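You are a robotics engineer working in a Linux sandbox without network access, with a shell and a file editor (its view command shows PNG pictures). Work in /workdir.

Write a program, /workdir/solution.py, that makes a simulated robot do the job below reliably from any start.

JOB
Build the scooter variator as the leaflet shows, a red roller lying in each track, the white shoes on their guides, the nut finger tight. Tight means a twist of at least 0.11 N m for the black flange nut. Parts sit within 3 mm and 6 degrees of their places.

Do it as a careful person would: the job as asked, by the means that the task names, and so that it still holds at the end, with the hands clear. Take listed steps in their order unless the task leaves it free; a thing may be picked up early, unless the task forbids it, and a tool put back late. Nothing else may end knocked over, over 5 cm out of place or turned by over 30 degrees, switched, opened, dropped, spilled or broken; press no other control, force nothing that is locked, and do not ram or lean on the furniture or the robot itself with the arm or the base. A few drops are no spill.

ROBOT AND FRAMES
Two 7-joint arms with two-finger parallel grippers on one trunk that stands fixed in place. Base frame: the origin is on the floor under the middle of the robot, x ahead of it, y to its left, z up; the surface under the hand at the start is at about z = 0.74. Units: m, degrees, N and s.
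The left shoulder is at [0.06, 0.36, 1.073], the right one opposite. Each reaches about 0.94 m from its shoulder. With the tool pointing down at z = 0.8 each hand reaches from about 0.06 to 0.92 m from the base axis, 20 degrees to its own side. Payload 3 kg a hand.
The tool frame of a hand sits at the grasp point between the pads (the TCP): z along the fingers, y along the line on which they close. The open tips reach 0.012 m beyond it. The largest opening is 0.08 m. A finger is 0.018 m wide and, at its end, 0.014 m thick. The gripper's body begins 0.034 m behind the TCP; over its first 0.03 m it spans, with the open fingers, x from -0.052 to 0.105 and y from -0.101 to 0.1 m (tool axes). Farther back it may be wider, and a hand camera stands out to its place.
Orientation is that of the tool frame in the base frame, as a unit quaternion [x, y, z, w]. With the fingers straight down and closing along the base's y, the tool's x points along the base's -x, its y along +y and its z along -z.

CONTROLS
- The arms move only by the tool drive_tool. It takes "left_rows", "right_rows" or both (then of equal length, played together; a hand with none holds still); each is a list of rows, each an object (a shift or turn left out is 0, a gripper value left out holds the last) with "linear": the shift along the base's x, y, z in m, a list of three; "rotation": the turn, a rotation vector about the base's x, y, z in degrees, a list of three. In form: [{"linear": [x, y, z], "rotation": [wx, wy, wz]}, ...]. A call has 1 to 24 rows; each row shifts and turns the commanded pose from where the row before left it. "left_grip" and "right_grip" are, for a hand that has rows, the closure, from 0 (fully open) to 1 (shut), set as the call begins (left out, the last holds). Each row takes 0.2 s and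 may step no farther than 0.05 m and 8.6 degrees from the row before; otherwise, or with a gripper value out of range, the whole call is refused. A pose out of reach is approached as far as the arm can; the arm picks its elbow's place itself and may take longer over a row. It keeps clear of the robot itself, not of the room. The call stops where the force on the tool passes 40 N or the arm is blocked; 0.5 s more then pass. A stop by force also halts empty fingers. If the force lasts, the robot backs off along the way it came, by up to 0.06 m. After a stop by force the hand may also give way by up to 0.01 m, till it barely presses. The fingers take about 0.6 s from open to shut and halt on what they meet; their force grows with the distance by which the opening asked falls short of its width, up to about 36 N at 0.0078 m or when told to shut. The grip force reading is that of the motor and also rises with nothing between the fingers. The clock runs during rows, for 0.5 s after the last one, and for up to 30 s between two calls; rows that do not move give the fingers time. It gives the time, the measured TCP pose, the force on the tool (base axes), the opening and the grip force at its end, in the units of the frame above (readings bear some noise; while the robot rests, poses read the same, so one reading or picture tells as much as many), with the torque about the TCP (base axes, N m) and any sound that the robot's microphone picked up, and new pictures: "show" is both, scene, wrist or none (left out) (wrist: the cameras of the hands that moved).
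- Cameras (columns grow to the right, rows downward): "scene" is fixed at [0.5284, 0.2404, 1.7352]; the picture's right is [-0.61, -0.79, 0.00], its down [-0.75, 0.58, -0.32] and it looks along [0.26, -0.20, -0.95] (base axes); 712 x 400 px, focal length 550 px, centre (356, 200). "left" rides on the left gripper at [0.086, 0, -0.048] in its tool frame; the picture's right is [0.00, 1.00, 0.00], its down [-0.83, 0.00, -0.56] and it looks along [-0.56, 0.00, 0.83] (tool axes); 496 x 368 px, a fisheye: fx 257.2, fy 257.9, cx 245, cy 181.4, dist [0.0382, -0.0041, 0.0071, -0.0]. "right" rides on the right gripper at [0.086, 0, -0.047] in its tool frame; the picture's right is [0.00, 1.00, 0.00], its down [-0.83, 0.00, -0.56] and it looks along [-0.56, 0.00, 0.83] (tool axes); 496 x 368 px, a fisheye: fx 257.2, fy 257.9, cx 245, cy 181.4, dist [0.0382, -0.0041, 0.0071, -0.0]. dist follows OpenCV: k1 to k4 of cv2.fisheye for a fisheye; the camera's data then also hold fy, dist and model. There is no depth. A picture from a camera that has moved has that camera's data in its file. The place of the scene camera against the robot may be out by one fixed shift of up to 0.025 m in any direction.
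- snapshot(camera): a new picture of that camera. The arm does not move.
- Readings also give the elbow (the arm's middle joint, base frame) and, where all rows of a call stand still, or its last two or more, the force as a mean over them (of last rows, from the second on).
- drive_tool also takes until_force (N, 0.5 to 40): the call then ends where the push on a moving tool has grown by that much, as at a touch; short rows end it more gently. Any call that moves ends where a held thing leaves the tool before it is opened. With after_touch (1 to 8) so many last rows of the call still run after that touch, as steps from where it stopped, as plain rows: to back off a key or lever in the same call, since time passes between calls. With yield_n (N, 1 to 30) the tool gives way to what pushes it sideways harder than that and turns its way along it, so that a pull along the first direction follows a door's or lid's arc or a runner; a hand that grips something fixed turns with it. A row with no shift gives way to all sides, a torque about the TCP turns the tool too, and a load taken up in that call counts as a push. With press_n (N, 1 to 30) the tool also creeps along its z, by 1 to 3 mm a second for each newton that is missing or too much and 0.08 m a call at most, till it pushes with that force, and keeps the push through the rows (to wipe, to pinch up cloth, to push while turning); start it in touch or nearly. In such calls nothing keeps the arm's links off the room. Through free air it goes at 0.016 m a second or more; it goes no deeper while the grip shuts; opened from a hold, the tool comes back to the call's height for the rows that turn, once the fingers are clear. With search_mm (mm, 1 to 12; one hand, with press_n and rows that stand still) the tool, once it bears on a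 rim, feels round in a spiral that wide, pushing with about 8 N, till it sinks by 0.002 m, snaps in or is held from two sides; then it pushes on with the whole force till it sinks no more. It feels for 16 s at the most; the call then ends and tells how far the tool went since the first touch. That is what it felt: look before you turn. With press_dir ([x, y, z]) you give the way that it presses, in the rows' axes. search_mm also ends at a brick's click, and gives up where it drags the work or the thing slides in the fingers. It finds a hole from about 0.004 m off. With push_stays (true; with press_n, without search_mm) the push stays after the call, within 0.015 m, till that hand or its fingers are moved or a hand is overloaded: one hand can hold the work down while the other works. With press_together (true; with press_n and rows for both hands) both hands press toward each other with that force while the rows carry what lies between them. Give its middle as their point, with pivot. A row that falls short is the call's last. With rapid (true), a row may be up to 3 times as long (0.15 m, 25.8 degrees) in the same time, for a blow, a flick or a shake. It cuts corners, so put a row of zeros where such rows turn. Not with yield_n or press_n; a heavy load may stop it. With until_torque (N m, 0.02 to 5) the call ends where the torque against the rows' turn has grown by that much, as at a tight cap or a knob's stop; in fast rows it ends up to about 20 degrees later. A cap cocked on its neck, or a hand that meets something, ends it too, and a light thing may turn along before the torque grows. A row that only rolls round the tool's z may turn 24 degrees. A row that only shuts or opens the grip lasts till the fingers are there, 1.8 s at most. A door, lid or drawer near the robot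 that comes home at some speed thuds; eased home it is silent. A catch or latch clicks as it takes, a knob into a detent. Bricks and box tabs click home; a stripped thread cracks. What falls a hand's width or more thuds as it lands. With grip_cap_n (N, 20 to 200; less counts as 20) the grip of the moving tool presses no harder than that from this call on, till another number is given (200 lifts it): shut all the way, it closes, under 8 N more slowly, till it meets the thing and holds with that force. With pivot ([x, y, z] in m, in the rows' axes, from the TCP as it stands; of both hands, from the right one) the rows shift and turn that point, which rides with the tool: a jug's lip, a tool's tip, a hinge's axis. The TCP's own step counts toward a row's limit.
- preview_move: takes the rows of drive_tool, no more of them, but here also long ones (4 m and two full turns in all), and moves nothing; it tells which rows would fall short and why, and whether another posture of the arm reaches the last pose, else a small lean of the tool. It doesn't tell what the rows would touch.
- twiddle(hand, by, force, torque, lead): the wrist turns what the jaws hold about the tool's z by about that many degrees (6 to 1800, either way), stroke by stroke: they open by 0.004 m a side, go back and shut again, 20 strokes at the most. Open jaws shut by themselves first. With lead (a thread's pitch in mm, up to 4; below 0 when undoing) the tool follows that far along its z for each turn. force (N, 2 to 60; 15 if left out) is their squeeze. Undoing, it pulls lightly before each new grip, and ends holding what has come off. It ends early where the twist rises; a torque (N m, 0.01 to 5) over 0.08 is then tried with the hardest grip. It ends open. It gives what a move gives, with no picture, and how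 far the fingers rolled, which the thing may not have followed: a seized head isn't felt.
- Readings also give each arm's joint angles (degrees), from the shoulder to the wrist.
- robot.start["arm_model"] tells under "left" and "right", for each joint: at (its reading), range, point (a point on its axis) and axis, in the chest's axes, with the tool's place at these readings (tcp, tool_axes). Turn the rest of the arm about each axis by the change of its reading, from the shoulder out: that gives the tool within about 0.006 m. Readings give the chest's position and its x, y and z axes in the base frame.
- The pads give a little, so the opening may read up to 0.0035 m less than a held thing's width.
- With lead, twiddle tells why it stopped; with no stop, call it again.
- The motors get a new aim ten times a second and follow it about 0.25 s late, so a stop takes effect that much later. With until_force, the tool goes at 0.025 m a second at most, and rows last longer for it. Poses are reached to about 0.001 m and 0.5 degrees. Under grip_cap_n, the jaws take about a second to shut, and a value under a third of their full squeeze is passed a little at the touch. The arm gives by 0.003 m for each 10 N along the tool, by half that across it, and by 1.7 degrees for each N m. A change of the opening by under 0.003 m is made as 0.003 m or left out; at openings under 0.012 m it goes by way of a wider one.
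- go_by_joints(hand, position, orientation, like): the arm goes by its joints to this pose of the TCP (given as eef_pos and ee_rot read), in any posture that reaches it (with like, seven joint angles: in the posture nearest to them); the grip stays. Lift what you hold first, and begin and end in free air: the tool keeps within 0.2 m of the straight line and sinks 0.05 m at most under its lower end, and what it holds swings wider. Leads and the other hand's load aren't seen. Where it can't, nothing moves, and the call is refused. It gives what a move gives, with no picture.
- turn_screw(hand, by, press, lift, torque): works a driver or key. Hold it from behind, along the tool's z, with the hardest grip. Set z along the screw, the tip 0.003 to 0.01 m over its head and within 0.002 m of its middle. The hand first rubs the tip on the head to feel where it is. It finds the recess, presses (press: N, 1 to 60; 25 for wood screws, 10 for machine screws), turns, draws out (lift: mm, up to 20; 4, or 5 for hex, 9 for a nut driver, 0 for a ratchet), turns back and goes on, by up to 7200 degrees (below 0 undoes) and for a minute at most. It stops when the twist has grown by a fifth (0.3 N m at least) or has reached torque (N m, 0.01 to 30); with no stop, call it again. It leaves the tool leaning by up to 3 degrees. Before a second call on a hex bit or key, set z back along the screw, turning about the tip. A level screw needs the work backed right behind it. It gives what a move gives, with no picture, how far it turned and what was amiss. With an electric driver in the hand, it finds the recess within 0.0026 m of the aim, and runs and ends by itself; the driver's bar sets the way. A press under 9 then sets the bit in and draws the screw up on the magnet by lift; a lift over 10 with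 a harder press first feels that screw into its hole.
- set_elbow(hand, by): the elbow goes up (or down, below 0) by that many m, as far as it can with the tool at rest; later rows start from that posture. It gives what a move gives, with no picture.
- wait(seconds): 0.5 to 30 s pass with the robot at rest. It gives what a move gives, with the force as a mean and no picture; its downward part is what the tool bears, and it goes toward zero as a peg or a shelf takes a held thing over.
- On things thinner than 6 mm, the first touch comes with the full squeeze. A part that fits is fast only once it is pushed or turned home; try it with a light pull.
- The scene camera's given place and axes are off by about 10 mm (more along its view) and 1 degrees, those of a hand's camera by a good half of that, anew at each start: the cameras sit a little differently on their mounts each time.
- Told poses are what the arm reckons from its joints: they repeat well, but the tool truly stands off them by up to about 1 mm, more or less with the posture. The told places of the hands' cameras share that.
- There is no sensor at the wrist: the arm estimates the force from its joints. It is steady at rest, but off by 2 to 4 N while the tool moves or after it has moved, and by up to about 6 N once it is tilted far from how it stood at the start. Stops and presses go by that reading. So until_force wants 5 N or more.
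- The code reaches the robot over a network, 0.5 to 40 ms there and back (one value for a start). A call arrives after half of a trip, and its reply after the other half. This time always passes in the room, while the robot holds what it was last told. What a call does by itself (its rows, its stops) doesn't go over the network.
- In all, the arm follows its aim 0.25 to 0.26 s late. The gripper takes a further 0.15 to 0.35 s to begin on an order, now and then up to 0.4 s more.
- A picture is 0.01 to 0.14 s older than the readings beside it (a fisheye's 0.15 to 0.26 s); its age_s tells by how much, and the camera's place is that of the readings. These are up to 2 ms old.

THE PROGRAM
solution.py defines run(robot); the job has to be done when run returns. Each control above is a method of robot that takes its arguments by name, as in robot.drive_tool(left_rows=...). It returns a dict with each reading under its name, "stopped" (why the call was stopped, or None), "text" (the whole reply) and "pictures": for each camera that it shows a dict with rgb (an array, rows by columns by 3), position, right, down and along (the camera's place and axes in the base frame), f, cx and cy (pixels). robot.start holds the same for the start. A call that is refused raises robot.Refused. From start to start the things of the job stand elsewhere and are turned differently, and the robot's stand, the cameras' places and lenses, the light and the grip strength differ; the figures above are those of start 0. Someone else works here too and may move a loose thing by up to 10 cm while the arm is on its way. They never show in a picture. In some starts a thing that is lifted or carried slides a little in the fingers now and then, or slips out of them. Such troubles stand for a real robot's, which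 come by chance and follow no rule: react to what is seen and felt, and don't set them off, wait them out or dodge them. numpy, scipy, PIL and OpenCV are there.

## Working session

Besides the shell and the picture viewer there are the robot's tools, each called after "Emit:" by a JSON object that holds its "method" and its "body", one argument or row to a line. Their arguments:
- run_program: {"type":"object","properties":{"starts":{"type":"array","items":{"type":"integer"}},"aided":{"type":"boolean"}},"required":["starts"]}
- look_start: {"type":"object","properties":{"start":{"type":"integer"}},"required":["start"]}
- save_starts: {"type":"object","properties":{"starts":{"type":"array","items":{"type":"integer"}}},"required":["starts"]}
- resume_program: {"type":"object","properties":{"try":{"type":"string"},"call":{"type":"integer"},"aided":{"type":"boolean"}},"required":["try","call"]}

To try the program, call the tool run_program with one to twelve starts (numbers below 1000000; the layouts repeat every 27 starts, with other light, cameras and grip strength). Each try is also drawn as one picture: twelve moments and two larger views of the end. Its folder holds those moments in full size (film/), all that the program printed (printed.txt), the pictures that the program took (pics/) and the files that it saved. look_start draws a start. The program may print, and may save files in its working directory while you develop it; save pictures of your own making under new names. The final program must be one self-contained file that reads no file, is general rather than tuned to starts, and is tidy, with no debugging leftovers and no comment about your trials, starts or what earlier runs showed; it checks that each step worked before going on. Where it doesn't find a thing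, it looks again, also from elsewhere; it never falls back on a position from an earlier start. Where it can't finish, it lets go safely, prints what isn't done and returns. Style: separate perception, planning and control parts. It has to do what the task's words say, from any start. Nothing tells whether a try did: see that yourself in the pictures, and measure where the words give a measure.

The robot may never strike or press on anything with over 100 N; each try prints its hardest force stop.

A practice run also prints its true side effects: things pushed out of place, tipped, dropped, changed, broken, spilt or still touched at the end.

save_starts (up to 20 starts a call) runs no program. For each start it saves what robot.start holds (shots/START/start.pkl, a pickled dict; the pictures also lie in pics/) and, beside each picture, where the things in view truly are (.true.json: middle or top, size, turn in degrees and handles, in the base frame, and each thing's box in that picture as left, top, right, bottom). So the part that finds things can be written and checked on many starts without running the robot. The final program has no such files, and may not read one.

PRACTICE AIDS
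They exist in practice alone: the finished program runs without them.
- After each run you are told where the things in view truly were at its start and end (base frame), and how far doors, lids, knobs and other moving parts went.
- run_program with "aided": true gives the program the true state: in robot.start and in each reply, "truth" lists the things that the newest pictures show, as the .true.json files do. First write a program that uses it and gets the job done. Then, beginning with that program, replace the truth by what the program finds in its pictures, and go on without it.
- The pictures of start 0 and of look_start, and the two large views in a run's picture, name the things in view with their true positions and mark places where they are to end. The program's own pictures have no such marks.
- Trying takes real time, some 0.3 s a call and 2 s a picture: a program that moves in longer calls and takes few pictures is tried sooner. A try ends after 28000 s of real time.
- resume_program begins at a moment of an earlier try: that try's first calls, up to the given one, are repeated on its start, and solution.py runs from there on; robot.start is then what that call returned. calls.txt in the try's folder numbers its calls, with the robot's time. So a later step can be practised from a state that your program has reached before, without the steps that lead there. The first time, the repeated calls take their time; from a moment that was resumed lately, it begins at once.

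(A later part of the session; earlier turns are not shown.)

```bash
cd /workdir; ls; wc -l src/*.py; cat build.py
```

```text
__pycache__
build.py
cfg.txt
crop.py
dev.py
devlib.py
dr.py
ed.py
edge.py
fitfix.py
fitparts.py
geo.py
hook1.py
hook2.py
hook3.py
hook4.py
hook5.py
hook6.py
hook7.py
hook8.py
lg.py
mont.py
pics
pm.py
runs
sh2.py
shots
show.py
solution.py
src
src_v1
src_v2
src_v3
src_v4
src_v5
src_v6
src_v7
src_v8
src_v9
start0
t1.py
t10.py
t11.py
t12.py
t13.py
t14.py
t15.py
t16.py
t17.py
t18.py
t19.py
t2.py
t20.py
t21.py
t22.py
t23.py
t24.py
t25.py
t26.py
t27.py
t28.py
t29.py
t3.py
t30.py
t31.py
t32.py
t33.py
t34.py
t35.py
t36.py
t37.py
t38.py
t39.py
t4.py
t40.py
t41.py
t42.py
t43.py
t44.py
t45.py
t46.py
t47.py
t48.py
t49.py
t5.py
t50.py
t51.py
t52.py
t53.py
t54.py
t55.py
t56.py
t6.py
t7.py
t8.py
t9.py
tmp
   170 src/a_geometry.py
   228 src/b_models.py
   292 src/c_vision.py
   496 src/d_parts.py
   494 src/e_plan.py
   152 src/f_control.py
   479 src/g_task.py
   115 src/z_debug.py
  2426 total
import glob,sys
s=''.join(open(f).read() for f in sorted(glob.glob('/workdir/src/[a-g]_*.py')))
if len(sys.argv)>1:
    open('/workdir/cfg.txt','w').write(sys.argv[1]); s+=open('/workdir/src/z_debug.py').read()
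compile(s,'solution.py','exec'); open('/workdir/solution.py','w').write(s); print(len(s.splitlines()),'lines')
```

```bash
cd /workdir; cat src/g_task.py
```

```text
# ======================================================================================
# The job
# ======================================================================================

BENCH_LEVEL = 740.0
PLATE_PLAY = 0.7
THREAD_PITCH, NUT_TORQUE, NUT_SQUEEZE = 1.25, 0.3, 30
STEPS = ([Seat(SLEEVE)], [Seat(ROLLER, yaw) for yaw in TRACKS], [Seat(PLATE)],
         [Seat(SHOE, yaw) for yaw in GUIDES], [Seat(NUT)])


class Job:
    """Builds the variator step by step, checking each step before the next."""

    ATTEMPTS = 10

    def __init__(self, robot):
        self.robot = robot
        self.fitter, self.helper = Hand(robot, "left"), Hand(robot, "right")
        self.busy = self.fitter
        self.bench = self.planner = None
        self.steps = list(STEPS)
        self.posts, self.reference = [], []

    # ---- getting about ----

    def park(self, hand):
        shoulder = hand.reach.shoulder
        goal = tool(shoulder + (440, np.sign(shoulder[1]) * 60, -70), 0)
        if hand.is_wound:
            hand.rise(max(0, BENCH_LEVEL + 220 - hand.pose[2, 3]))
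            hand.unwind(goal)
        elif np.linalg.norm(hand.pose - goal) > 5:
            hand.move(shifted(hand.pose, max(0, BENCH_LEVEL + 170 - hand.pose[2, 3]) * UP), goal)

    def make_way_for(self, hand):
        self.park(self.helper if hand is self.fitter else self.fitter)
        self.busy = hand

    def travel(self, hand, goal, opening=None):
        self.make_way_for(hand)
        if hand.is_wound:
            self.park(hand)
        room, points = Room(self.bench), hand_points(round(hand.opening))
        if hand.grasp:
            hand.move(*room.carriage(hand.reach, hand.pose, goal, points, apply(hand.held, hand.grasp.kind.shape.points)))
        else:
            hand.move(*room.route(hand.reach, hand.pose, goal, points), opening=opening)

    # ---- looking ----

    def look(self, hand):
        shot = hand.look()
        return shot.among(self.bench.bodies() + ([(hand.grasp.kind.shape, shot.hand @ hand.held)] if hand.grasp else []))

    def fixture_in(self, shot):
        """The fixture's pose as this shot shows it, which takes in the arm's own error there."""
        fixture = self.bench.fixture
        return refine([shot], self.bench.shape, fixture, fixture @ pose((0, 0, 50)), [1, 1, 0.7, 0.15, 0.15, 0.3])

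    def trued(self, shot):
        """The shot with its pose corrected, so that it shows the fixture where that is known to be."""
        shot.hand = self.bench.fixture @ invert(self.fixture_in(shot)) @ shot.hand
        return shot

    def view_from(self, post):
        """A shot of the variator from one of the posts, which are the same every time."""
        self.travel(self.fitter, post, Hand.SPAN)
        return self.trued(self.look(self.fitter))

    def overviews(self):
        """Pictures of the whole bench: those of the start, then new ones from other places."""
        for name in ("left", "right", "scene"):
            yield Picture(self.robot.start["pictures"][name])
        for ahead, hand in itertools.product((560, 640), (self.fitter, self.helper)):
            self.make_way_for(hand)
            hand.move(tool((ahead, 0.4 * hand.reach.shoulder[1], BENCH_LEVEL + 280), 180, 25, 0))
            yield hand.look()

    def calibrate(self, hand, fixture, views):
        self.make_way_for(hand)
        shots = []
        for offset, yaw, tilt, toward, opening in views:
            hand.move(tool(fixture[:3, 3] + offset, yaw, tilt, toward), opening=opening)
            shots.append(hand.look())
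        hand.mount, base, pulley, score = calibrate(shots, fixture)
        if score < 0.5:
            raise Setback("the pulley can't be made out")
        hand.wood = wood_chroma(shots, base)
        return base, pulley

    def find_fixture(self):
        """Finds the fixture, and by looking at it from all sides, how each camera sits on its hand."""
        for picture in self.overviews():
            rough = find_base(picture, picture.told, np.array([650, 0, BENCH_LEVEL]), 450)
            if rough is None:
                continue
            try:
                rough, _ = self.calibrate(self.helper, rough, [
                    ((-35, -20, 140), 10, 13, 30, 80), ((-35, -20, 140), 100, 15, 30, 20),
                    ((-25, -10, 130), 160, 17, 30, 48), ((-15, -5, 120), 210, 30, 30, 80)])
                base, pulley = self.calibrate(self.fitter, rough, [
                    ((-10, 2, 120), 80, 0, 0, 80), ((-10, 2, 120), -10, 0, 0, 48), ((-10, 2, 120), -100, 0, 0, 80),
                    ((-10, 2, 120), -190, 0, 0, 20), ((-20, 8, 120), -200, 30, -20, 80)])
                return Bench(pose(pulley[:3, 3], spin(bearing(pulley[:3, 0]))), base)
            except Setback as setback:
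                print(f"Setback: {setback}.")
        raise Setback("the fixture is not to be found")

    def survey(self):
        centre = self.bench.fixture[:3, 3]
        for hand, offset, tilt, toward in ((self.fitter, (-45, 260, 170), 30, 0), (self.fitter, (-165, 140, 170), 20, 0),
                                           (self.helper, (-65, -140, 150), 30, 20), (self.helper, (-35, -310, 150), 30, 0),
                                           (self.helper, (-125, -260, 210), 25, 0)):
            self.make_way_for(hand)
            high = shifted(hand.pose, max(0, centre[2] + 150 - hand.pose[2, 3]) * UP)
            hand.move(high, tool(centre + offset, 180 + toward, tilt, toward), opening=Hand.SPAN)
            shot = self.look(hand)
            self.bench.map_wood(shot)
            self.bench.find_racks(shot)
            self.bench.observe(shot.among(self.bench.bodies()))

    def inspect(self, place, distance):
        """Takes in a shot of a place from above, by whichever hand gets there more easily."""
        target = place * (1, 1, 0) + (self.bench.level + (BASE_TOP + 1) * self.bench.is_on_fixture(place, 8)) * UP
        cost, frame, hand = min(((*self.planner.viewpoint(hand.reach, hand.pose, hand.mount, target, distance), hand)
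                                 for hand in (self.fitter, self.helper)), key=lambda view: view[0])
        if cost < NEVER:
            self.travel(hand, frame, Hand.SPAN)
            self.bench.observe(self.look(hand))

    def study(self, hand, part):
        """Slanting shots of a part from three sides, which tell how it has come to lie."""
        shots = []
        for _ in range(3):
            cost, frame = self.planner.viewpoint(hand.reach, hand.pose, hand.mount, part.middle, 130, CAMERA_SLANT, shots)
            if cost < NEVER:
                self.travel(hand, frame, Hand.SPAN)
                shots.append(self.look(hand))
        return shots

    def lookouts(self, kind):
        """(place, distance) for each look in a search: at the parts that this kind may have been taken
        for, then all over the bench, nearest places first, and once more with less taken for granted."""
        centre, last = self.bench.fixture[:3, 3], self.busy.pose[:3, 3]
        places = sorted((centre + (x, y, 0) for x in (-140, 90) for y in (-440, -280, -120, 0, 120, 280)),
                        key=lambda place: gap(place, last))
        for distance in (260, 190):
            for part in sorted(self.bench.parts, key=lambda part: part.score):
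                if part.kind.tint == kind.tint and part.score < CLEAR_MATCH:
                    yield part.middle, 150
            yield from ((place, distance) for place in places)
            self.bench.upset.add(kind)
            for part in self.bench.parts:
                part.score = min(part.score, FAIR_MATCH)

    def choose(self, seat):
        """The next move toward filling a seat. Searches the bench for as long as there is none."""
        for lookout in self.lookouts(seat.kind):
            move = self.planner.next_move([part for part in self.bench.of_kind(seat.kind) if self.planner.tries(part) < 3], seat)
            if move is not None:
                return move
            self.inspect(*lookout)
        move = self.planner.next_move(self.bench.of_kind(seat.kind), seat)
        if move is None:
            raise Setback(f"no {seat.kind.name} is to be seen within reach")
        return move

    # ---- taking up and setting down ----

    def locate(self, hand, part, grasp):
        """Comes up to a part and measures it from two distances; None if it isn't as it was known.
        A stray has just been measured from the posts."""
        if part.stray:
            self.travel(hand, backed(grasp.pose, 105), grasp.opening)
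            return part
        around = self.study(hand, part) if part.kind in self.bench.upset and part.kind.tint == "grey" else []
        self.travel(hand, backed(grasp.pose, 105), grasp.opening)
        far = self.look(hand)
        hand.move(backed(grasp.pose, 42))
        near = self.look(hand)
        around = [shot for shot in around + [far] if showing(shot, part)[1] > 0.5] or [far]
        seen = self.bench.identify(around + [near], near.pixels(part.anchor), self.bench.loose_kinds(part.kind.tint))
        self.bench.parts.remove(part)
        if seen is None:
            self.bench.observe(far)
        else:
            seen.score = 1.0
            self.bench.add(seen)
        self.bench.observe(near)
        same = seen in self.bench.parts and (seen.kind, seen.rest) == (part.kind, part.rest)
        return seen if same and np.linalg.norm(seen.middle - part.middle) < 7 else None

    def pick(self, hand, part, grasp, slack):
        """Takes hold of a part, its width within slack of what is meant.
        Returns False, and leaves it alone, if it has to be taken another way."""
        self.planner.letdowns.append((part.middle, grasp.pose))
        part = self.locate(hand, part, grasp)
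        if part is None:
            return False
        grasp.aim_at(part)
        if (Room(self.bench, part).headroom(grasp.pose, hand_points(grasp.opening)) < -2.5
                or max(hand.reach.stretch(backed(grasp.pose, back)) for back in (0, 24)) > Reach.LIMIT + 3):
            return False
        hand.move(backed(grasp.pose, 24))
        if not hand.feel(grasp.pose) and np.linalg.norm(hand.pose[:3, 3] - grasp.pose[:3, 3]) > 2.5:
            raise Setback(f"the fingers met something at the {part.kind.name}")
        hand.hold_at(grasp.pose, 1.0)
        held = grasp.held.copy()
        held[[0, 2], 3] = (invert(hand.pose) @ grasp.pose @ held)[[0, 2], 3]
        if hand.grip(grasp, held, slack) > 1.6 and not hand.feel(shifted(hand.pose, 8 * UP), 12):
            hand.set_opening(grasp.opening)
            raise Setback(f"the fingers caught something fixed beside the {part.kind.name}")
        self.planner.letdowns.pop()
        self.bench.take(part)
        return True

    def put_down(self, hand, frame, part):
        self.travel(hand, shifted(frame, 6 * UP))
        spare = apply(frame, hand_points(round(hand.opening)))[:, 2].min() - self.bench.level
        hand.feel(shifted(frame, -min(4, spare - 1) * UP), 6, 2.5)
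        hand.set_opening(hand.opening + 12)
        self.bench.add(part)
        hand.withdraw(30)

    def push(self, hand, part, start, end):
        """Slides a part along with the shut fingers, and looks at where it has got to."""
        self.planner.letdowns.append((part.middle, start))
        self.inspect(part.middle, 150)
        if part in self.bench.parts:
            self.travel(hand, backed(start, 60), 0)
            hand.move(backed(start, 24))
            if hand.feel(start):
                hand.feel(end)
            self.bench.parts.remove(part)
            self.bench.upset.add(part.kind)
            hand.withdraw(40)
            self.inspect(part.middle + end[:3, 3] - start[:3, 3], 170)

    def fetch(self, seat):
        """Gets a part for this seat into the fitting hand, by way of a nearer place if need be."""
        for _ in range(10):
            move = self.choose(seat)
            hand = self.fitter if move.reach is self.fitter.reach else self.helper
            if isinstance(move, Push):
                self.push(hand, move.part, move.start, move.end)
            elif isinstance(move, Ferry):
                if self.pick(hand, move.part, move.grasp, 7):
                    self.put_down(hand, move.release, move.landed)
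            elif self.pick(hand, move.part, move.grasp, 1.6):
                self.measure_held(lifted=False)
                return
        raise Setback(f"the {seat.kind.name} didn't come within reach")

    # ---- fitting ----

    def measure_held(self, lifted):
        """Measures how the part sits in the fitting hand; returns the shot."""
        hand = self.fitter
        shot = self.look(hand)
        held, score = in_hand(shot, hand.grasp.kind, hand.held, lifted)
        if hand.grasp.kind is ROLLER:
            return shot
        if score > FAIR_MATCH:
            hand.held = held
        elif score > 0 and lifted:
            raise Setback(f"the {hand.grasp.kind.name} has shifted in the fingers")
        return shot

    def sight(self):
        """Measures how the part sits in the fingers now; returns the fixture's pose as seen with it."""
        return self.fixture_in(self.measure_held(lifted=True))

    def approach(self, seat):
        """Brings the held part over its seat; returns the seat's turn that it is aimed at, and the fixture."""
        hand, fixture = self.fitter, self.bench.fixture
        for looked in (False, True, True, True):
            cost, equal = self.planner.seating(Room(self.bench), seat, hand.held)
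            if cost == NEVER:
                break
            frame = seat.tool_pose(fixture, equal, hand.held, seat.entry + 20)
            if looked and np.linalg.norm(turn_vector(frame @ invert(hand.pose))) < 16:
                return equal, fixture
            self.travel(hand, frame)
            fixture = self.sight()
        raise Setback(f"the {seat.kind.name} sits badly in the fingers")

    def press_down(self, frame, slack):
        """Lowers the held part to a tool pose, feeling for the way where it catches; returns whether it got there."""
        hand = self.fitter
        for searching in (False, False, True, False, True, False):
            if searching:
                hand.search(2)
                frame = pose((*hand.pose[:2, 3], frame[2, 3]), frame[:3, :3])
            else:
                hand.feel(frame, 7)
            if hand.pose[2, 3] < frame[2, 3] + slack:
                return True
        return False

    def lower(self, seat, equal, fixture):
        """Lowers the held part into its seat, with a look before each narrow; returns whether it got there."""
        hand = self.fitter
        for height in seat.narrows:
            if not self.press_down(seat.tool_pose(fixture, equal, hand.held, height + 6), 2):
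                return False
            if hand.pose[2, 3] > seat.tool_pose(fixture, equal, hand.held, height)[2, 3]:
                fixture = self.sight()
                hand.hold_at(seat.tool_pose(fixture, equal, hand.held, height + 3))
        return self.press_down(seat.tool_pose(fixture, equal, hand.held, seat.depth), seat.slack)

    def draw_back(self):
        """Lets go of a part in the variator, and looks at it from there."""
        hand = self.fitter
        hand.set_opening(hand.opening + 6)
        hand.rise(45)
        hand.set_opening(50)
        return self.trued(self.look(hand))

    def insert(self, seat):
        hand = self.fitter
        for _ in range(3):
            equal, fixture = self.approach(seat)
            if self.lower(seat, equal, fixture):
                break
            hand.feel(shifted(hand.pose, (seat.entry + 20) * UP), 20)
        else:
            raise Setback(f"the {seat.kind.name} doesn't go in")
        if seat.kind is NUT:
            hand.twiddle(NUT_TORQUE, THREAD_PITCH)
        self.bench.seated.append(seat)
        if self.evidence(seat, [self.draw_back()]) < SURE_MATCH:
            self.verify([seat])

    def straddle(self, part):
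        """Brings the open fingers down on either side of a part on the shaft; returns whether they got there."""
        hand, grasp = self.fitter, self.planner.turning(part)
        hand.move(shifted(grasp.pose, (hand.pose[2, 3] - grasp.pose[2, 3]) * UP), backed(grasp.pose, 22), opening=grasp.opening)
        return hand.feel(grasp.pose)

    def square_plate(self):
        """Turns the ramp plate until its notches are centred on the guides, as the shoes need."""
        hand, fixture, seat = self.fitter, self.bench.fixture, Seat(PLATE)

        def twist(shots):
            plate = on_seat(shots, PLATE, fixture @ seat.pose)
            return seat.twist(invert(fixture) @ plate.pose) if plate.score > SEAT_MATCH else 0

        for _ in range(4):
            if abs(twist([self.view_from(post) for post in self.posts])) < PLATE_PLAY:
                return
            if self.straddle(Part(PLATE, fixture @ seat.pose)):
                hand.set_opening(0)
                for _ in range(2):
                    hand.turn_by(-twist([self.trued(self.look(hand))]))
                hand.set_opening(hand.opening + 12)
            hand.rise(45)

    def tighten(self, seat):
        """Turns the nut until it sits low on its thread and stands fast against the fingers."""
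        hand = self.fitter
        for _ in range(6):
            nut = on_shaft([self.view_from(self.posts[1])], self.bench.fixture)
            if nut.score < FAIR_MATCH:
                break
            self.straddle(nut)
            tight = seat.holds(invert(self.bench.fixture) @ nut.pose) and hand.wrench(90, NUT_SQUEEZE)
            if not tight:
                hand.twiddle(NUT_TORQUE, THREAD_PITCH)
            hand.rise(40)
            if tight:
                return
        raise Setback("the nut doesn't come tight")

    # ---- checking ----

    def evidence(self, seat, shots):
        """How clearly the shots show a part that sits right in a seat, or the nut on its thread."""
        if seat.kind is NUT:
            return on_shaft(shots, self.bench.fixture).score
        part = on_seat(shots, seat.kind, self.bench.fixture @ seat.pose)
        return part.score * seat.holds(invert(self.bench.fixture) @ part.pose)

    def review(self, seats):
        """Looks at the variator from above and from the side, and notes which of these seats are filled."""
        shots = [self.view_from(post) for post in self.posts]
        filled = [seat for seat in seats if self.evidence(seat, shots) > SEAT_MATCH]
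        self.bench.seated = [seat for seat in self.bench.seated if seat not in seats] + filled
        return shots

    def verify(self, seats):
        shots = self.review(seats)
        if self.unfilled(seats):
            raise Setback(f"a {seats[0].kind.name} doesn't sit right")
        return shots

    def unfilled(self, seats):
        return [seat for seat in seats if self.bench is None or seat not in self.bench.seated]

    # ---- the whole ----

    def prepare(self):
        self.bench = self.find_fixture()
        self.planner = Planner(self.bench, self.fitter.reach, self.helper.reach)
        hand, middle = self.fitter, apply(self.bench.fixture, PLATE_TOP * UP)
        self.survey()
        self.posts = [self.planner.viewpoint(hand.reach, tool(middle, -90), hand.mount, middle, *view)[1]
                      for view in ((160, 0), (142, CAMERA_SLANT))]
        self.reference = self.review([])

    def let_go(self):
        """Sets down what the busy hand holds, and draws it back."""
        hand = self.busy
        if hand.grasp:
            part = Part(hand.grasp.kind, hand.pose @ hand.held)
            seat = STEPS[KINDS.index(part.kind)][0]
            ferry = self.planner.landing(Room(self.bench), part, seat, [(0, hand.reach, hand.grasp, hand.held)])
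            if ferry is None:
                raise Setback(f"there is no room to set the {part.kind.name} down")
            return self.put_down(hand, ferry.release, ferry.landed)
        hand.set_opening(min(max(hand.opening + 6, 24), Hand.SPAN))
        hand.withdraw(30)

    def recover(self, seats):
        """After a setback: frees the hand, and looks at how things lie where it happened."""
        place = self.busy.pose[:3, 3]
        self.bench.upset.add(seats[0].kind)
        self.let_go()
        self.inspect(place, 230)
        if seats[0].kind is SHOE and self.unfilled(seats) == seats:
            self.square_plate()
        self.bench.compare(self.review(seats), self.reference, seats[0].kind)

    def complete(self, seats):
        """Does one step of the leaflet."""
        for attempt in range(self.ATTEMPTS + len(seats)):
            try:
                if attempt:
                    self.recover(seats)
                for seat in self.unfilled(seats):
                    self.fetch(seat)
                    self.insert(seat)
                if seats[0].kind is PLATE:
                    self.square_plate()
                if seats[0].kind is NUT:
                    self.tighten(seats[0])
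                self.reference = self.verify(seats)
                self.bench.parts = [part for part in self.bench.parts if part.kind is not seats[0].kind]
                return
            except Setback as setback:
                print(f"Setback: {setback}.")
        raise Setback(f"the {seats[0].kind.name} step keeps going wrong")

    def stand_clear(self):
        """Leaves both hands empty and away from the work, as far as that can be done."""
        actions = [self.let_go] if self.busy.opening < Hand.SPAN - 5 else []
        for action in actions + [functools.partial(self.park, hand) for hand in (self.busy, self.fitter, self.helper)]:
            try:
                action()
            except Setback as setback:
                print(f"Setback: {setback}.")

    def run(self):
        try:
            self.prepare()
            while self.steps:
                self.complete(self.steps[0])
                self.steps.pop(0)
            print("The variator is built and its nut is tight.")
        except Setback as setback:
            left = [f"{seats[0].kind.name} ({len(self.unfilled(seats))} of {len(seats)} not in place)" for seats in self.steps]
            print(f"Giving up, as {setback}. Not done: {', '.join(left)}, tightening the nut.")
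        finally:
            self.stand_clear()


def run(robot):
    Job(robot).run()
```

```bash
cd /workdir; cat src/e_plan.py
```

```text
# ======================================================================================
# Planning: reach, clearance, grasps and ways
# ======================================================================================

DOWN = np.diag([-1.0, 1.0, -1.0])
NEVER, UNSURE = np.inf, 60.0
LEAST_TILT, MOST_TILT, CAMERA_SLANT = -34, 52, 34


def tool(position, yaw, tilt=0, toward=0):
    """A tool pose: fingers down, turned by yaw, then tilted so that they point toward a heading."""
    return pose(position, turn(-tilt * heading(toward + 90)) @ spin(yaw) @ DOWN)


def backed(frame, distance):
    """The tool pose drawn back along its fingers."""
    return frame @ pose((0, 0, -distance))


def lowest_tip(frame):
    return frame[..., 2, 3] + FINGER_TIP * frame[..., 2, 2] - 9 * abs(frame[..., 2, 0])


def body_points():
    """Points on the palm, the box behind it, the camera on its mast and the wrist's housing."""
    across, narrow = np.linspace(-105, 105, 17), (-20, -7, 7, 20)
    return np.vstack([lattice((-23, -8, 8, 23), across, [-34]), lattice((-30, 30), across, [-60]),
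                      lattice((-34, 34), across, [-95]), lattice((-52, -40), narrow, [-44]), lattice([-54], narrow, (-65, -88))]
                     + [lattice([x], narrow, [z]) for x, z in ((45, -76), (60, -68), (76, -57), (86, -52), (95, -47), (106, -62))]
                     + [62 * heading(yaw) + z * UP for yaw in range(0, 360, 30) for z in (-108, -160)])


BODY = body_points()


@functools.lru_cache(maxsize=None)
def hand_points(opening):
    """Points all over the side of the hand that can meet something, in the tool frame."""
    sections = (9, 0, 14.5, FINGER_TIP), (9, 0, 14.5, -4), (10, 14, 24, -6), (12, 24, 31, -16)
    return np.vstack([BODY] + [lattice(np.linspace(-x, x, 5), side * (opening / 2 + np.linspace(inner, outer, 4)), [z])
                               for (x, inner, outer, z), side in itertools.product(sections, (-1, 1))])


class Reach:
    """What one arm can reach, and the way its tool takes between two poses. Takes stacks of poses too."""

    UPPER_ARM, FOREARM, KINK, WRIST, OFFSET = 326.6, 392.8, 12.1, 207.0, 88.0
    EASY, LIMIT = 696.0, 711.0

    def __init__(self, side, chest):
        self.side = side
        sign = 1 if side == "left" else -1
        self.shoulder = chest + (60, 360 * sign, 0)
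        self.mid_roll = -45 * sign

    def wrist(self, frame):
        axis = frame[..., :3, 2]
        back = frame[..., :3, 3] - self.WRIST * axis
        inward = np.cross(axis, np.cross(self.shoulder - back, axis))
        return back + self.OFFSET * inward / np.linalg.norm(inward, axis=-1, keepdims=True)

    def stretch(self, frame):
        return np.linalg.norm(self.wrist(frame) - self.shoulder, axis=-1)

    def backbend(self, frame):
        """How far the hand is bent up against the forearm, with the elbow up."""
        out, stretch = self.wrist(frame) - self.shoulder, self.stretch(frame)
        level = np.linalg.norm(out[..., :2], axis=-1)
        corner = (stretch ** 2 + self.FOREARM ** 2 - self.UPPER_ARM ** 2) / (2 * stretch * self.FOREARM)
        droop = np.arccos(np.clip(corner, -1, 1)) + np.radians(self.KINK) - np.arctan2(out[..., 2], level)
        ahead = (frame[..., :2, 2] * out[..., :2]).sum(-1) / level
        return np.degrees(np.arcsin(np.clip(ahead * np.sin(droop) + frame[..., 2, 2] * np.cos(droop), -1, 1)))

    def roll(self, frame):
        """The tool's yaw, lean aside, from the middle of the wrist's range."""
        x, z = frame[..., :3, 0], frame[..., :3, 2]
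        level = x[..., :2] + x[..., 2:] * z[..., :2] / (1.001 - z[..., 2:])
        return wrap(bearing(-level) - bearing(frame[..., :3, 3] - self.shoulder) - self.mid_roll)

    def yaw(self, frame):
        """The tool's yaw as the wrist would wind to it."""
        return bearing(frame[..., :3, 3] - self.shoulder) + self.mid_roll + self.roll(frame)

    def cost(self, frame):
        stretch, roll = self.stretch(frame), abs(self.roll(frame))
        cost = (np.maximum(0, stretch - self.EASY) / 6) ** 2 + (np.maximum(0, roll - 130) / 20) ** 2
        return np.where((stretch > self.LIMIT) | (roll > 154) | (self.backbend(frame) > 22), NEVER, cost)

    def way(self, start, end, stride=35, swing=8):
        """Poses from start (left out) to end, a row apart."""
        lean_a, lean_b = (turn_vector(turn_onto(-UP, frame[:3, 2])) for frame in (start, end))
        yaw_a, yaw_b, shift = self.yaw(start), self.yaw(end), end[:3, 3] - start[:3, 3]
        count = int(max(np.linalg.norm(shift) / stride, (abs(yaw_b - yaw_a) + np.linalg.norm(lean_b - lean_a)) / swing)) + 1
        return [pose(start[:3, 3] + shift * t, turn(lean_a + (lean_b - lean_a) * t) @ spin(yaw_a + (yaw_b - yaw_a) * t) @ DOWN)
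                for t in np.arange(1, count) / count] + [end]


class Room:
    """The free space over the bench, leaving out the part that is being handled."""

    def __init__(self, bench, without=None):
        self.bench = bench
        known, unknown = bench.heights(without)
        self.maps = bench.level + np.array([np.maximum(bench.spread(known, a), bench.spread(unknown, b))
                                            for a, b in ((0, 0), (7, 0), (7, 8), (14, 8))])
        self.tight, self.wide = self.maps[0], bench.spread(self.maps[0], 48)

    def headroom(self, frame, points, loose=False, allowance=0):
        """The least height of the hand's points over what lies under them, or near them if loose, with an
        allowance over the bare bench. The points on the hand's body are far apart, and each stands for a patch."""
        layer, points = (points[:, 2] < -30) + 2 * loose, apply(frame, points)
        under = self.maps[(layer, *self.bench.cell(points))]
        return np.min(points[..., 2] - under + allowance * (under < self.bench.level + 1), -1)

    def cost(self, reach, frames, points, so_far=0.0):
        """The cost so far plus that of each tool pose in a stack, for reach and clearance."""
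        wrist = reach.wrist(frames)
        costs = np.where(wrist[:, 2] - 65 > self.wide[self.bench.cell(wrist)], so_far + reach.cost(frames), NEVER)
        left = costs < NEVER
        costs[left] += np.where(self.headroom(frames[left], points) < 1.5, NEVER, 0)
        left = costs < NEVER
        costs[left] += 0.2 * np.clip(6 - self.headroom(frames[left], points, True), 0, 10)
        return costs

    def entry_cost(self, reach, frames, opening, so_far=0.0):
        """The same for open fingers that come up to each pose along their length, and shut there."""
        costs = self.cost(reach, frames, hand_points(opening))
        left = costs < NEVER
        costs[left] += np.where(self.headroom(frames[left], hand_points(max(0, opening - 13))) < 1.5, NEVER, 0)
        for back in (12, 24, 60, 105):
            left = costs < NEVER
            costs[left] = np.maximum(costs[left], self.cost(reach, backed(frames[left], back), hand_points(opening)))
        return so_far + costs

    @staticmethod
    def eased(way, levels, plateau):
        """A stack of poses raised or lowered to these levels, with ramps between them."""
        levels[[0, -1]] = np.maximum(levels[[0, -1]], way[[0, -1], 2, 3])
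        apart = np.abs(np.subtract.outer(np.arange(len(way)), np.arange(len(way))))
        return shifted(way, np.outer((levels - 16 * np.maximum(apart - plateau, 0)).max(1) - way[:, 2, 3], UP))

    def route(self, reach, start, end, points):
        """Poses for an empty hand to pass from start to end, clear of everything."""
        way = np.array([start] + reach.way(start, end, 12, 5))
        levels = np.maximum(way[:, 2, 3] + 14 - self.headroom(way, points, True), min(start[2, 3], end[2, 3]))
        way = self.eased(way, levels, 3)
        return [*way[:-1:3], way[-1], end]

    def carriage(self, reach, start, end, points, load):
        """The same with a load in hand. Of the ways tried it is the one on which a fall would do least harm:
        low, over bare wood with no edge to send it rolling, and away from the bench's front and back."""
        found, uneven = [], (self.maps[2] > self.bench.level + 1) | ~self.bench.top()
        for via, share in itertools.product([start] + [shifted(start, 55 * heading(yaw)) for yaw in range(0, 360, 30)], (0.5, 1)):
            stops = start, via, pose(via[:3, 3] + share * (end[:3, 3] - via[:3, 3]), end[:3, :3]), end
            way = np.array([start] + [frame for a, b in zip(stops, stops[1:]) if not np.allclose(a, b)
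                                      for frame in reach.way(a, b, 16, 7)])
            way = self.eased(way, way[:, 2, 3] + 12 - self.headroom(way, np.vstack([points, load]), True, 7), 1)
            passing = apply(way, load)
            harm = (passing[..., 2].min(1) - self.bench.level + 30 * uneven[self.bench.cell(passing)].any(1)
                    + abs(way[:, 0, 3] - self.bench.fixture[0, 3]) / 4)
            found.append((np.sum(5 + harm + np.minimum(20 * reach.cost(way), 2000)), way))
        return [*min(found, key=lambda item: item[0])[1], end]


class Grasp:
    """A way to hold a part: the fingers close along a direction, on either side of a point.

    tips is the height of the finger tips over that point, offset the distance by which the point
    sits toward the camera, and tilt the turn that lifts the camera. cant lifts one finger and skew
    turns both about the vertical; the part gives way to these two as the fingers shut."""

    def __init__(self, part, closing, width, point, tips, tilt=0, offset=0, cant=0, skew=0):
        self.kind, self.part_pose, self.width = part.kind, part.pose, width
        self.tilt, self.offset, self.cant, self.skew = tilt, offset, cant, skew
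        self.opening = width + 12 + round(abs(skew) / 4)
        self.awkwardness = abs(tilt) / 12 + abs(cant) / 4 + abs(skew) / 6 + 15 * abs(closing[2]) + max(0, tips) / 2
        across = np.cross(UP, closing) / np.hypot(*closing[:2])
        square = pose(rotation=np.c_[across, closing, np.cross(across, closing)] @ turn((0, tilt, 0)))
        square[:3, 3] = point - apply(square, (offset, 0, 5))
        square[2, 3] += point[2] + tips - lowest_tip(square)
        self.held = invert(square) @ part.pose
        self.pose = pose(point, spin(skew) @ turn(cant * across)) @ pose(-point) @ square

    def is_sound(self):
        """Whether both pads reach well onto the part's sides, with nothing wider between the fingers."""
        x, y, z = apply(self.held, self.kind.shape.points).T
        y -= (y.min() + y.max()) / 2
        if np.any((abs(x) < 9) & (z < FINGER_TIP) & (abs(y) > self.width / 2 + 1)):
            return False
        points = apply(invert(self.pose) @ self.part_pose, self.kind.shape.points)
        rims = [points[abs(y - side * self.width / 2) < 1] for side in (-1, 1)]
        sides = [np.linspace(rim, rim.mean(0), 5) for rim in rims]
        return all(np.minimum(9 - abs(side[..., 0]), FINGER_TIP - side[..., 2]).max() > 3 for side in sides)

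    def aim_at(self, part):
        """Follows the part to where it has been found to lie."""
        off = invert(part.pose) @ self.part_pose
        part_pose = part.pose @ self.kind.equal(bearing(off[:3, 0]), off[2, 2] < 0)
        self.pose, self.part_pose = part_pose @ invert(self.part_pose) @ self.pose, part_pose


def fitting_grasps(part):
    """The ways to hold a part, lying the usual way, that leave its lower portion free to go in."""
    directions, width, _ = part.kind.pinches[0]
    tips = {SLEEVE: 9, ROLLER: -2.5, PLATE: 2.5, SHOE: 0.5, NUT: -2}[part.kind]
    if part.kind is ROLLER:
        styles = [(0, offset, cant) for offset in (-4.5, 4.5) for cant in (0, 3, -3, 6, -6, 9, -9)]
    else:
        styles = [(tilt,) for tilt in ((0,) if part.kind is NUT else (0, 6, -6, 12, -12, 18, -18))]
    return [Grasp(part, part.pose[:3, :3] @ direction, width, part.middle, tips, *style)
            for direction in directions for style in styles]


def moving_grasps(part, styles):
    """The ways to hold a part, however it lies, in these styles: (depth, tilt, offset, cant, skew).
    The finger tips go down by depth from its middle."""
    if part.kind is PLATE and part.rest == LEANING:
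        found = fitting_grasps(Part(PLATE, np.eye(4)))
        for grasp in found:
            grasp.aim_at(part)
        return found
    found, heights = [], part.points[:, 2]
    for directions, width, height in part.kind.pinches:
        point, is_round = apply(part.pose, height * UP), len(directions) > 6
        for closing, (depth, *style) in itertools.product(np.array(directions) @ part.pose[:3, :3].T, styles):
            tips = max(-depth, heights.min() + 2.8 + (width / 2 + 21) * abs(closing[2]) - point[2])
            if abs(closing[2]) < 0.55 and point[2] + tips < heights.max() - 4 and not (is_round and any(style[3:])):
                found.append(Grasp(part, closing, width, point, tips, *style))
    return [grasp for grasp in found if grasp.is_sound()]


CARRYING = list(itertools.product([7], (0, 10, -10, 20, -20, 28, 36, 44), [0], [0], (0, 10, -10, 20, -20)))
CRAMPED = list(itertools.product((7, 3, -1, -4), (0, 16, -16, 32, -32), (0, 6, -6), (0, 12, -12), (0, 16, -16)))
TURNING = [(7, MOST_TILT, offset) for offset in (0, 4, 8)]


def releases(kind, held):
    """(cost, rest, tool pose) for each way to let go of a held part so that it comes to lie at the origin.
    Where there is no sure way, it is the least unsure one."""
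    ways = []
    for rest, (frame, _) in enumerate(kind.rests):
        up, back = frame[2, :3], -held[2, :3]
        like = held @ kind.equal(bearing(back) - bearing(up), up[2] * back[2] < -1e-3)
        up = like[:3, :3] @ up
        tilt = np.clip(bearing((-up[2], up[0])), LEAST_TILT, MOST_TILT)
        cant = np.clip(np.degrees(up[1]), -4, 4)
        hand_up = turn((0, -tilt, 0)) @ turn((cant, 0, 0)) @ -UP
        lean = angle_between(up, hand_up)
        hand = pose(rotation=frame[:3, :3] @ like[:3, :3].T @ turn_onto(hand_up, up))
        hand[:3, 3] = apply(frame, kind.middle) - apply(hand @ like, kind.middle)
        hand[2, 3] -= apply(hand @ like, kind.shape.points)[:, 2].min()
        drop = max(0, 2 - apply(hand, hand_points(30))[:, 2].min())
        sure = lean < (kind.basin if rest == 0 else min(kind.basin, 12)) and drop < kind.basin / 3
        ways.append(((4 * lean + 6 * drop) / kind.basin + UNSURE * (not sure), rest, shifted(hand, drop * UP)))
    return [way for way in ways if way[0] < UNSURE] or [min(ways, key=lambda way: way[0])]


class Seat:
    """A part's place in the variator, in the pulley's frame.

    narrows are the heights over the seat at which the part has to be lined up with something, floor
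    the lowest level to which the finger tips may go. The part is lowered toward the height depth,
    and is in if it comes within slack of that. equals are the turns of the part, in its own frame,
    that leave it just as well seated."""

    TRACK_FINGERS = 23.0

    def __init__(self, kind, yaw=0):
        self.kind, self.yaw = kind, yaw
        position, rotation, self.narrows, self.floor, self.depth, self.slack = {
            SLEEVE: ((0, 0, 33), (0, 0, 0), (SHAFT_TOP - 12,), 47.0, -2.5, 6.0),
            ROLLER: ((26.0, 0, 38.0), (90, 0, 0), (20.0,), 46.3, 0.0, 1.3),
            PLATE: ((0, 0, 54), (0, 0, 0), (SHAFT_TOP - 54, GUIDE_TOP - 55), 0.0, -2.5, 5.5),
            SHOE: ((40.1, 0, 50.3), (0, 0, 0), (GUIDE_TOP - 50.3,), 0.0, -3.5, 6.0),
            NUT: ((0, 0, 68.3), (0, 0, 0), (SHAFT_TOP - 68.3,), 0.0, 6.7, 4.5)}[kind]
        self.pose = pose(rotation=spin(yaw)) @ pose(position, turn(rotation))
        self.entry = self.narrows[0]
        self.equals = np.array([kind.equal(angle, flipped) for flipped in (False, True)[:1 + (kind is ROLLER)]
                                for angle in range(0, 360, kind.period or (3 if kind is ROLLER else 15))])

    def twist(self, frame):
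        """How far a part at this pose is turned against the guides."""
        return wrap(bearing(frame[:3, 0]) - self.yaw, self.kind.period) if self.kind in (PLATE, SHOE) else 0

    def holds(self, frame):
        """Whether a part at this pose sits right."""
        off = invert(self.pose) @ frame
        return (np.linalg.norm(apply(off, self.kind.middle) - self.kind.middle) < 2.5
                and angle_between(off[:3, 2], UP) < 5 and abs(self.twist(frame)) < 5.9)

    def tool_pose(self, fixture, equal, held, height=0):
        """The tool pose that holds the part at a height over the seat, as far as the fingers may go down.
        Over a track, the fingers keep between the shaft and the guides."""
        frame = pose(height * UP) @ self.pose @ equal @ invert(held)
        frame[..., 2, 3] += np.maximum(0, self.floor - lowest_tip(frame))
        if self.kind is ROLLER:
            radius = (frame[..., :3, 3] + 9 * frame[..., :3, 2]) @ heading(self.yaw)
            frame = shifted(frame, np.multiply.outer(self.TRACK_FINGERS - radius, heading(self.yaw)))
        return fixture @ frame

    def cost(self, fixture, frames, held):
        """How ill each tool pose in a stack suits this seat."""
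        local = invert(fixture @ pose(rotation=spin(self.yaw))) @ frames
        tilt, inward = np.degrees(np.arccos(np.clip(-local[:, 2, 2], -1, 1))), local[:, 0, 0] < 0
        if self.kind is ROLLER:
            radius = (local @ held)[:, 0, 3]
            return np.where((tilt < 10) & (radius > 25.7) & (radius < 33), tilt / 5 + 0.5 * inward, NEVER)
        if self.kind is SHOE:
            return 3.0 * inward
        askew = (tilt > 2) | (np.hypot(local[:, 0, 3], local[:, 1, 3]) > 2)
        return np.where(askew & (self.kind is NUT), NEVER, 0.5 * (1 + frames[:, 0, 0]))


Fit = collections.namedtuple("Fit", "reach part grasp")
Ferry = collections.namedtuple("Ferry", "reach part grasp release landed")
Push = collections.namedtuple("Push", "reach part start end")


def pushers(part, yaw):
    """A stack of tool poses with the shut fingers just behind a part, to push it toward a heading."""
    leans = [(0, 0)] + list(itertools.product((15, 30, 45, 55), range(0, 360, 30)))
    frames = np.array([tool((0, 0, 0), yaw + quarter, *lean) for quarter in range(0, 360, 90) for lean in leans])
    frames[:, :3, 3] = part.middle - apply(frames, [(0, 0, FINGER_TIP - 4)])[:, 0]
    fingers, (bottom, top) = hand_points(0)[len(BODY):], np.percentile(part.points[:, 2], (0, 100))
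    frames[:, 2, 3] += bottom + 2.5 - apply(frames, fingers)[..., 2].min(1)
    frames = frames[apply(frames, BODY)[..., 2].min(1) > top + 5]
    fingers = apply(frames, fingers)
    front = np.where(fingers[..., 2] < top + 2, fingers @ heading(yaw), -np.inf).max(1)
    return shifted(frames, np.outer((part.points @ heading(yaw)).min() - 5 - front, heading(yaw)))


class Planner:
    """Chooses viewpoints, grasps, and places to set a part down within the fitting hand's reach.
    letdowns holds the part's place and the tool pose for each try that has come to nothing."""

    def __init__(self, bench, fitter, helper):
        self.bench, self.fitter, self.helper = bench, fitter, helper
        self.letdowns = []

    def tries(self, part):
        return sum(gap(place, part.middle) < 15 for place, _ in self.letdowns)

    def doubts(self, frames):
        """The cost of each tool pose in a stack for being like one that came to nothing."""
        offs = [invert(frame) @ frames for _, frame in self.letdowns]
        return sum(6 * (np.linalg.norm(off[:, :3, 3], axis=1) < 12) * (np.trace(off, axis1=1, axis2=2) > 3.9) for off in offs)

    def viewpoint(self, reach, here, mount, target, distance, slant=0, taken=()):
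        """(cost, tool pose) from which the camera looks down on a target at about this slant,
        and from another side than in the shots already taken."""
        yaws, extras = np.array(list(itertools.product(range(0, 360, 20), (-12, 0, 12, 24)))).T
        frames = np.array([pose(rotation=spin(yaw) @ DOWN @ turn((0, CAMERA_SLANT - slant - extra, 0)))
                           for yaw, extra in zip(yaws, extras)])
        frames[:, :3, 3] = target - apply(frames @ mount, [(0, 0, distance)])[:, 0]
        frames[:, 2, 3] += np.maximum(0, 16 - Room(self.bench).headroom(frames, hand_points(80), True))
        costs = (reach.cost(frames) + abs(extras) / 8 + abs(reach.yaw(frames) - reach.yaw(here)) / 200
                 + np.linalg.norm(frames[:, :3, 3] - here[:3, 3], axis=1) / 400)
        if gap(target, self.bench.fixture[:3, 3]) > 50:
            around = target + lattice((-8, 8), (-8, 8), [0])
            costs += [30 * self.bench.hides(around, eye).mean() for eye in (frames @ mount)[:, :3, 3]]
        for shot in taken:
            costs += 20 * np.maximum(0, (frames @ mount)[:, :3, 2] @ shot.camera[:3, 2] - 0.55)
        return costs.min(), frames[costs.argmin()]

    def picks(self, reach, room, grasps):
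        """(cost, grasp) for those of the grasps that this arm can make, best first."""
        found = []
        for opening in {grasp.opening for grasp in grasps}:
            alike = [grasp for grasp in grasps if grasp.opening == opening]
            frames = np.array([grasp.pose for grasp in alike])
            costs = room.entry_cost(reach, frames, opening, self.doubts(frames))
            found += [(cost + grasp.awkwardness, grasp) for cost, grasp in zip(costs, alike) if cost < NEVER]
        return sorted(found, key=lambda item: item[0])

    def seating(self, room, seat, held):
        """(cost, equal): the best of the seat's equal turns for a part held this way."""
        frames = seat.tool_pose(self.bench.fixture, seat.equals, held)
        costs = room.cost(self.fitter, frames, BODY, seat.cost(self.bench.fixture, frames, held))
        return costs.min(), seat.equals[costs.argmin()]

    def fitting(self, part, seat):
        """(cost, grasp) with which the fitting hand can take the part straight to its seat."""
        room, best = Room(self.bench, part), (NEVER, None)
        for cost, grasp in self.picks(self.fitter, room, fitting_grasps(part) if part.rest == 0 else []):
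            if cost < best[0]:
                cost += self.seating(room, seat, grasp.held)[0]
            if cost < best[0]:
                best = cost, grasp
        return best

    def margins(self, room, part):
        """Per cell, how much bare wood would be left round a part that lay there."""
        bare = (self.bench.wood | self.bench.under(part)) & (room.tight < self.bench.level + 1)
        return cv2.distanceTransform(bare.astype(np.uint8), cv2.DIST_L2, 5) * self.bench.STEP - part.kind.radius

    def spots(self, room, part):
        """A stack of poses on free places within the fitting hand's reach, and their costs."""
        bench, margin = self.bench, self.margins(room, part)
        found = [(gap(place, part.middle) / 80 + max(0, 45 - free) / 20, pose(place, spin(yaw)))
                 for place, free in zip(bench.cells[::8, ::8].reshape(-1, 3), margin[::8, ::8].ravel())
                 if free > 14 and self.fitter.stretch(tool(place + 15 * UP, 0)) < Reach.EASY for yaw in range(0, 360, 30)]
        return np.reshape([spot for _, spot in found], (-1, 4, 4)), np.array([cost for cost, _ in found])

    def prospects(self, room, seat, rest, spots):
        """For each spot, the cost of the next step with a part that lies there this way:
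        fitting it, or else turning it over."""
        kind = seat.kind
        part = Part(kind, kind.rests[rest][0], rest)
        if rest == 0:
            steps = [(grasp.awkwardness + self.seating(room, seat, grasp.held)[0], self.fitter, grasp)
                     for grasp in fitting_grasps(part)]
        else:
            steps = [(grasp.awkwardness + cost, reach, grasp) for grasp in moving_grasps(part, TURNING)
                     for cost, after, _ in releases(kind, grasp.held)
                     if cost < UNSURE and kind.quarter_turns(after) < kind.quarter_turns(rest)
                     for reach in (self.fitter, self.helper)]
        costs = [room.entry_cost(reach, spots @ grasp.pose, grasp.opening + 4, cost)
                 for cost, reach, grasp in sorted(steps, key=lambda step: round(step[0], 2))[:10]]
        return np.min(costs + [np.full(len(spots), NEVER)], 0)

    def landing(self, room, part, seat, holds):
        """The ferry by the best of these holds (cost, reach, grasp, held): the tool pose at which
        to let go, and how the part will then lie; or None."""
        kind, best, prospects = part.kind, (NEVER, None), {}
        spots, spot_costs = self.spots(room, part)
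        ways = [(cost + extra + 20 * kind.quarter_turns(rest), reach, grasp, held, rest, frame)
                for cost, reach, grasp, held in holds for extra, rest, frame in releases(kind, held)]
        for cost, reach, grasp, held, rest, frame in sorted(ways, key=lambda way: way[0]):
            if cost + 1.5 > best[0] or len(spots) == 0:
                break
            if rest not in prospects:
                prospects[rest] = spot_costs + self.prospects(room, seat, rest, spots)
            frames = spots @ frame
            costs = cost + prospects[rest] + abs(reach.yaw(frames) - reach.yaw(part.pose @ invert(held))) / 120
            costs = room.cost(reach, frames, hand_points(grasp.opening), np.where(costs < best[0], costs, NEVER))
            if costs.min() < best[0]:
                k = costs.argmin()
                best = costs[k], Ferry(reach, part, grasp, frames[k], Part(kind, spots[k] @ kind.rests[rest][0], rest))
        return best[1]

    def ferrying(self, part, seat, styles):
        """The ferry for a part that can't be fitted as it lies, or None."""
        room, grasps, holds = Room(self.bench, part), moving_grasps(part, styles), {}
        for reach in (self.helper, self.fitter):
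            for cost, grasp in self.picks(reach, room, grasps):
                outcome = tuple(rest for _, rest, _ in releases(part.kind, grasp.held)) if grasp.tilt == MOST_TILT else ()
                holds.setdefault((reach.side, grasp.tilt, grasp.offset, grasp.width, outcome), (cost, reach, grasp, grasp.held))
        return self.landing(room, part, seat, holds.values())

    def pushing(self, part):
        """The push that slides a hemmed-in part on the bench or the base farthest into the open, or None."""
        bench, room, bottom = self.bench, Room(self.bench, part), part.points[:, 2].min()
        margin, best = self.margins(room, part), (NEVER, None)

        def plight(place):
            away = min(np.linalg.norm(place - reach.shoulder) for reach in (self.fitter, self.helper))
            return max(0, 35 - margin[bench.cell(place)]) / 4 + max(0, away - 850) / 6

        for yaw, length in itertools.product(range(0, 360, 15), (25, 50, 80)) if bottom < bench.level + BASE_TOP + 3 else ():
            shift = length * heading(yaw)
            cost = plight(part.middle + shift) + length / 40
            passing = part.points + np.linspace(shift / 4, shift, 8)[:, None]
            if cost > min(best[0], plight(part.middle) - 1) or np.mean(room.tight[bench.cell(passing)] > bottom + 3) > 0.01:
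                continue
            starts = pushers(part, yaw)
            for reach in (self.helper, self.fitter):
                costs = room.entry_cost(reach, starts, 0, cost + 3 * (1 + starts[:, 2, 2]) + self.doubts(starts))
                for share in (0.25, 0.5, 0.75, 1):
                    passed = shifted(starts, share * (length + 5) * heading(yaw))
                    costs[room.cost(reach, passed, hand_points(0), costs) == NEVER] = NEVER
                if costs.min() < best[0]:
                    start = starts[costs.argmin()]
                    best = costs.min(), Push(reach, part, start, shifted(start, (length + 5) * heading(yaw)))
        return best[1]

    def next_move(self, parts, seat):
        """The move for the part that is best taken next, or None."""
        def rank(option):
            cost, _, part = option
            in_the_way = gap(part.middle, self.bench.fixture[:3, 3]) < 60
            return not in_the_way, self.tries(part), part.score < SURE_MATCH, cost, part.rest != 0, -part.score

        for _, grasp, part in sorted([(*self.fitting(part, seat), part) for part in parts], key=rank):
            move = (self.tries(part) == 2 and self.pushing(part) or grasp and Fit(self.fitter, part, grasp)
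                    or self.ferrying(part, seat, CARRYING + (TURNING if part.rest != 0 else []))
                    or self.tries(part) < 2 and self.pushing(part) or self.ferrying(part, seat, CRAMPED))
            if move:
                return move
        return None

    def turning(self, part):
        """The upright grasp on a part on the shaft that leaves the wrist most room to turn it."""
        return min(fitting_grasps(part), key=lambda grasp: (abs(grasp.tilt), abs(self.fitter.roll(grasp.pose) - 30)))
```

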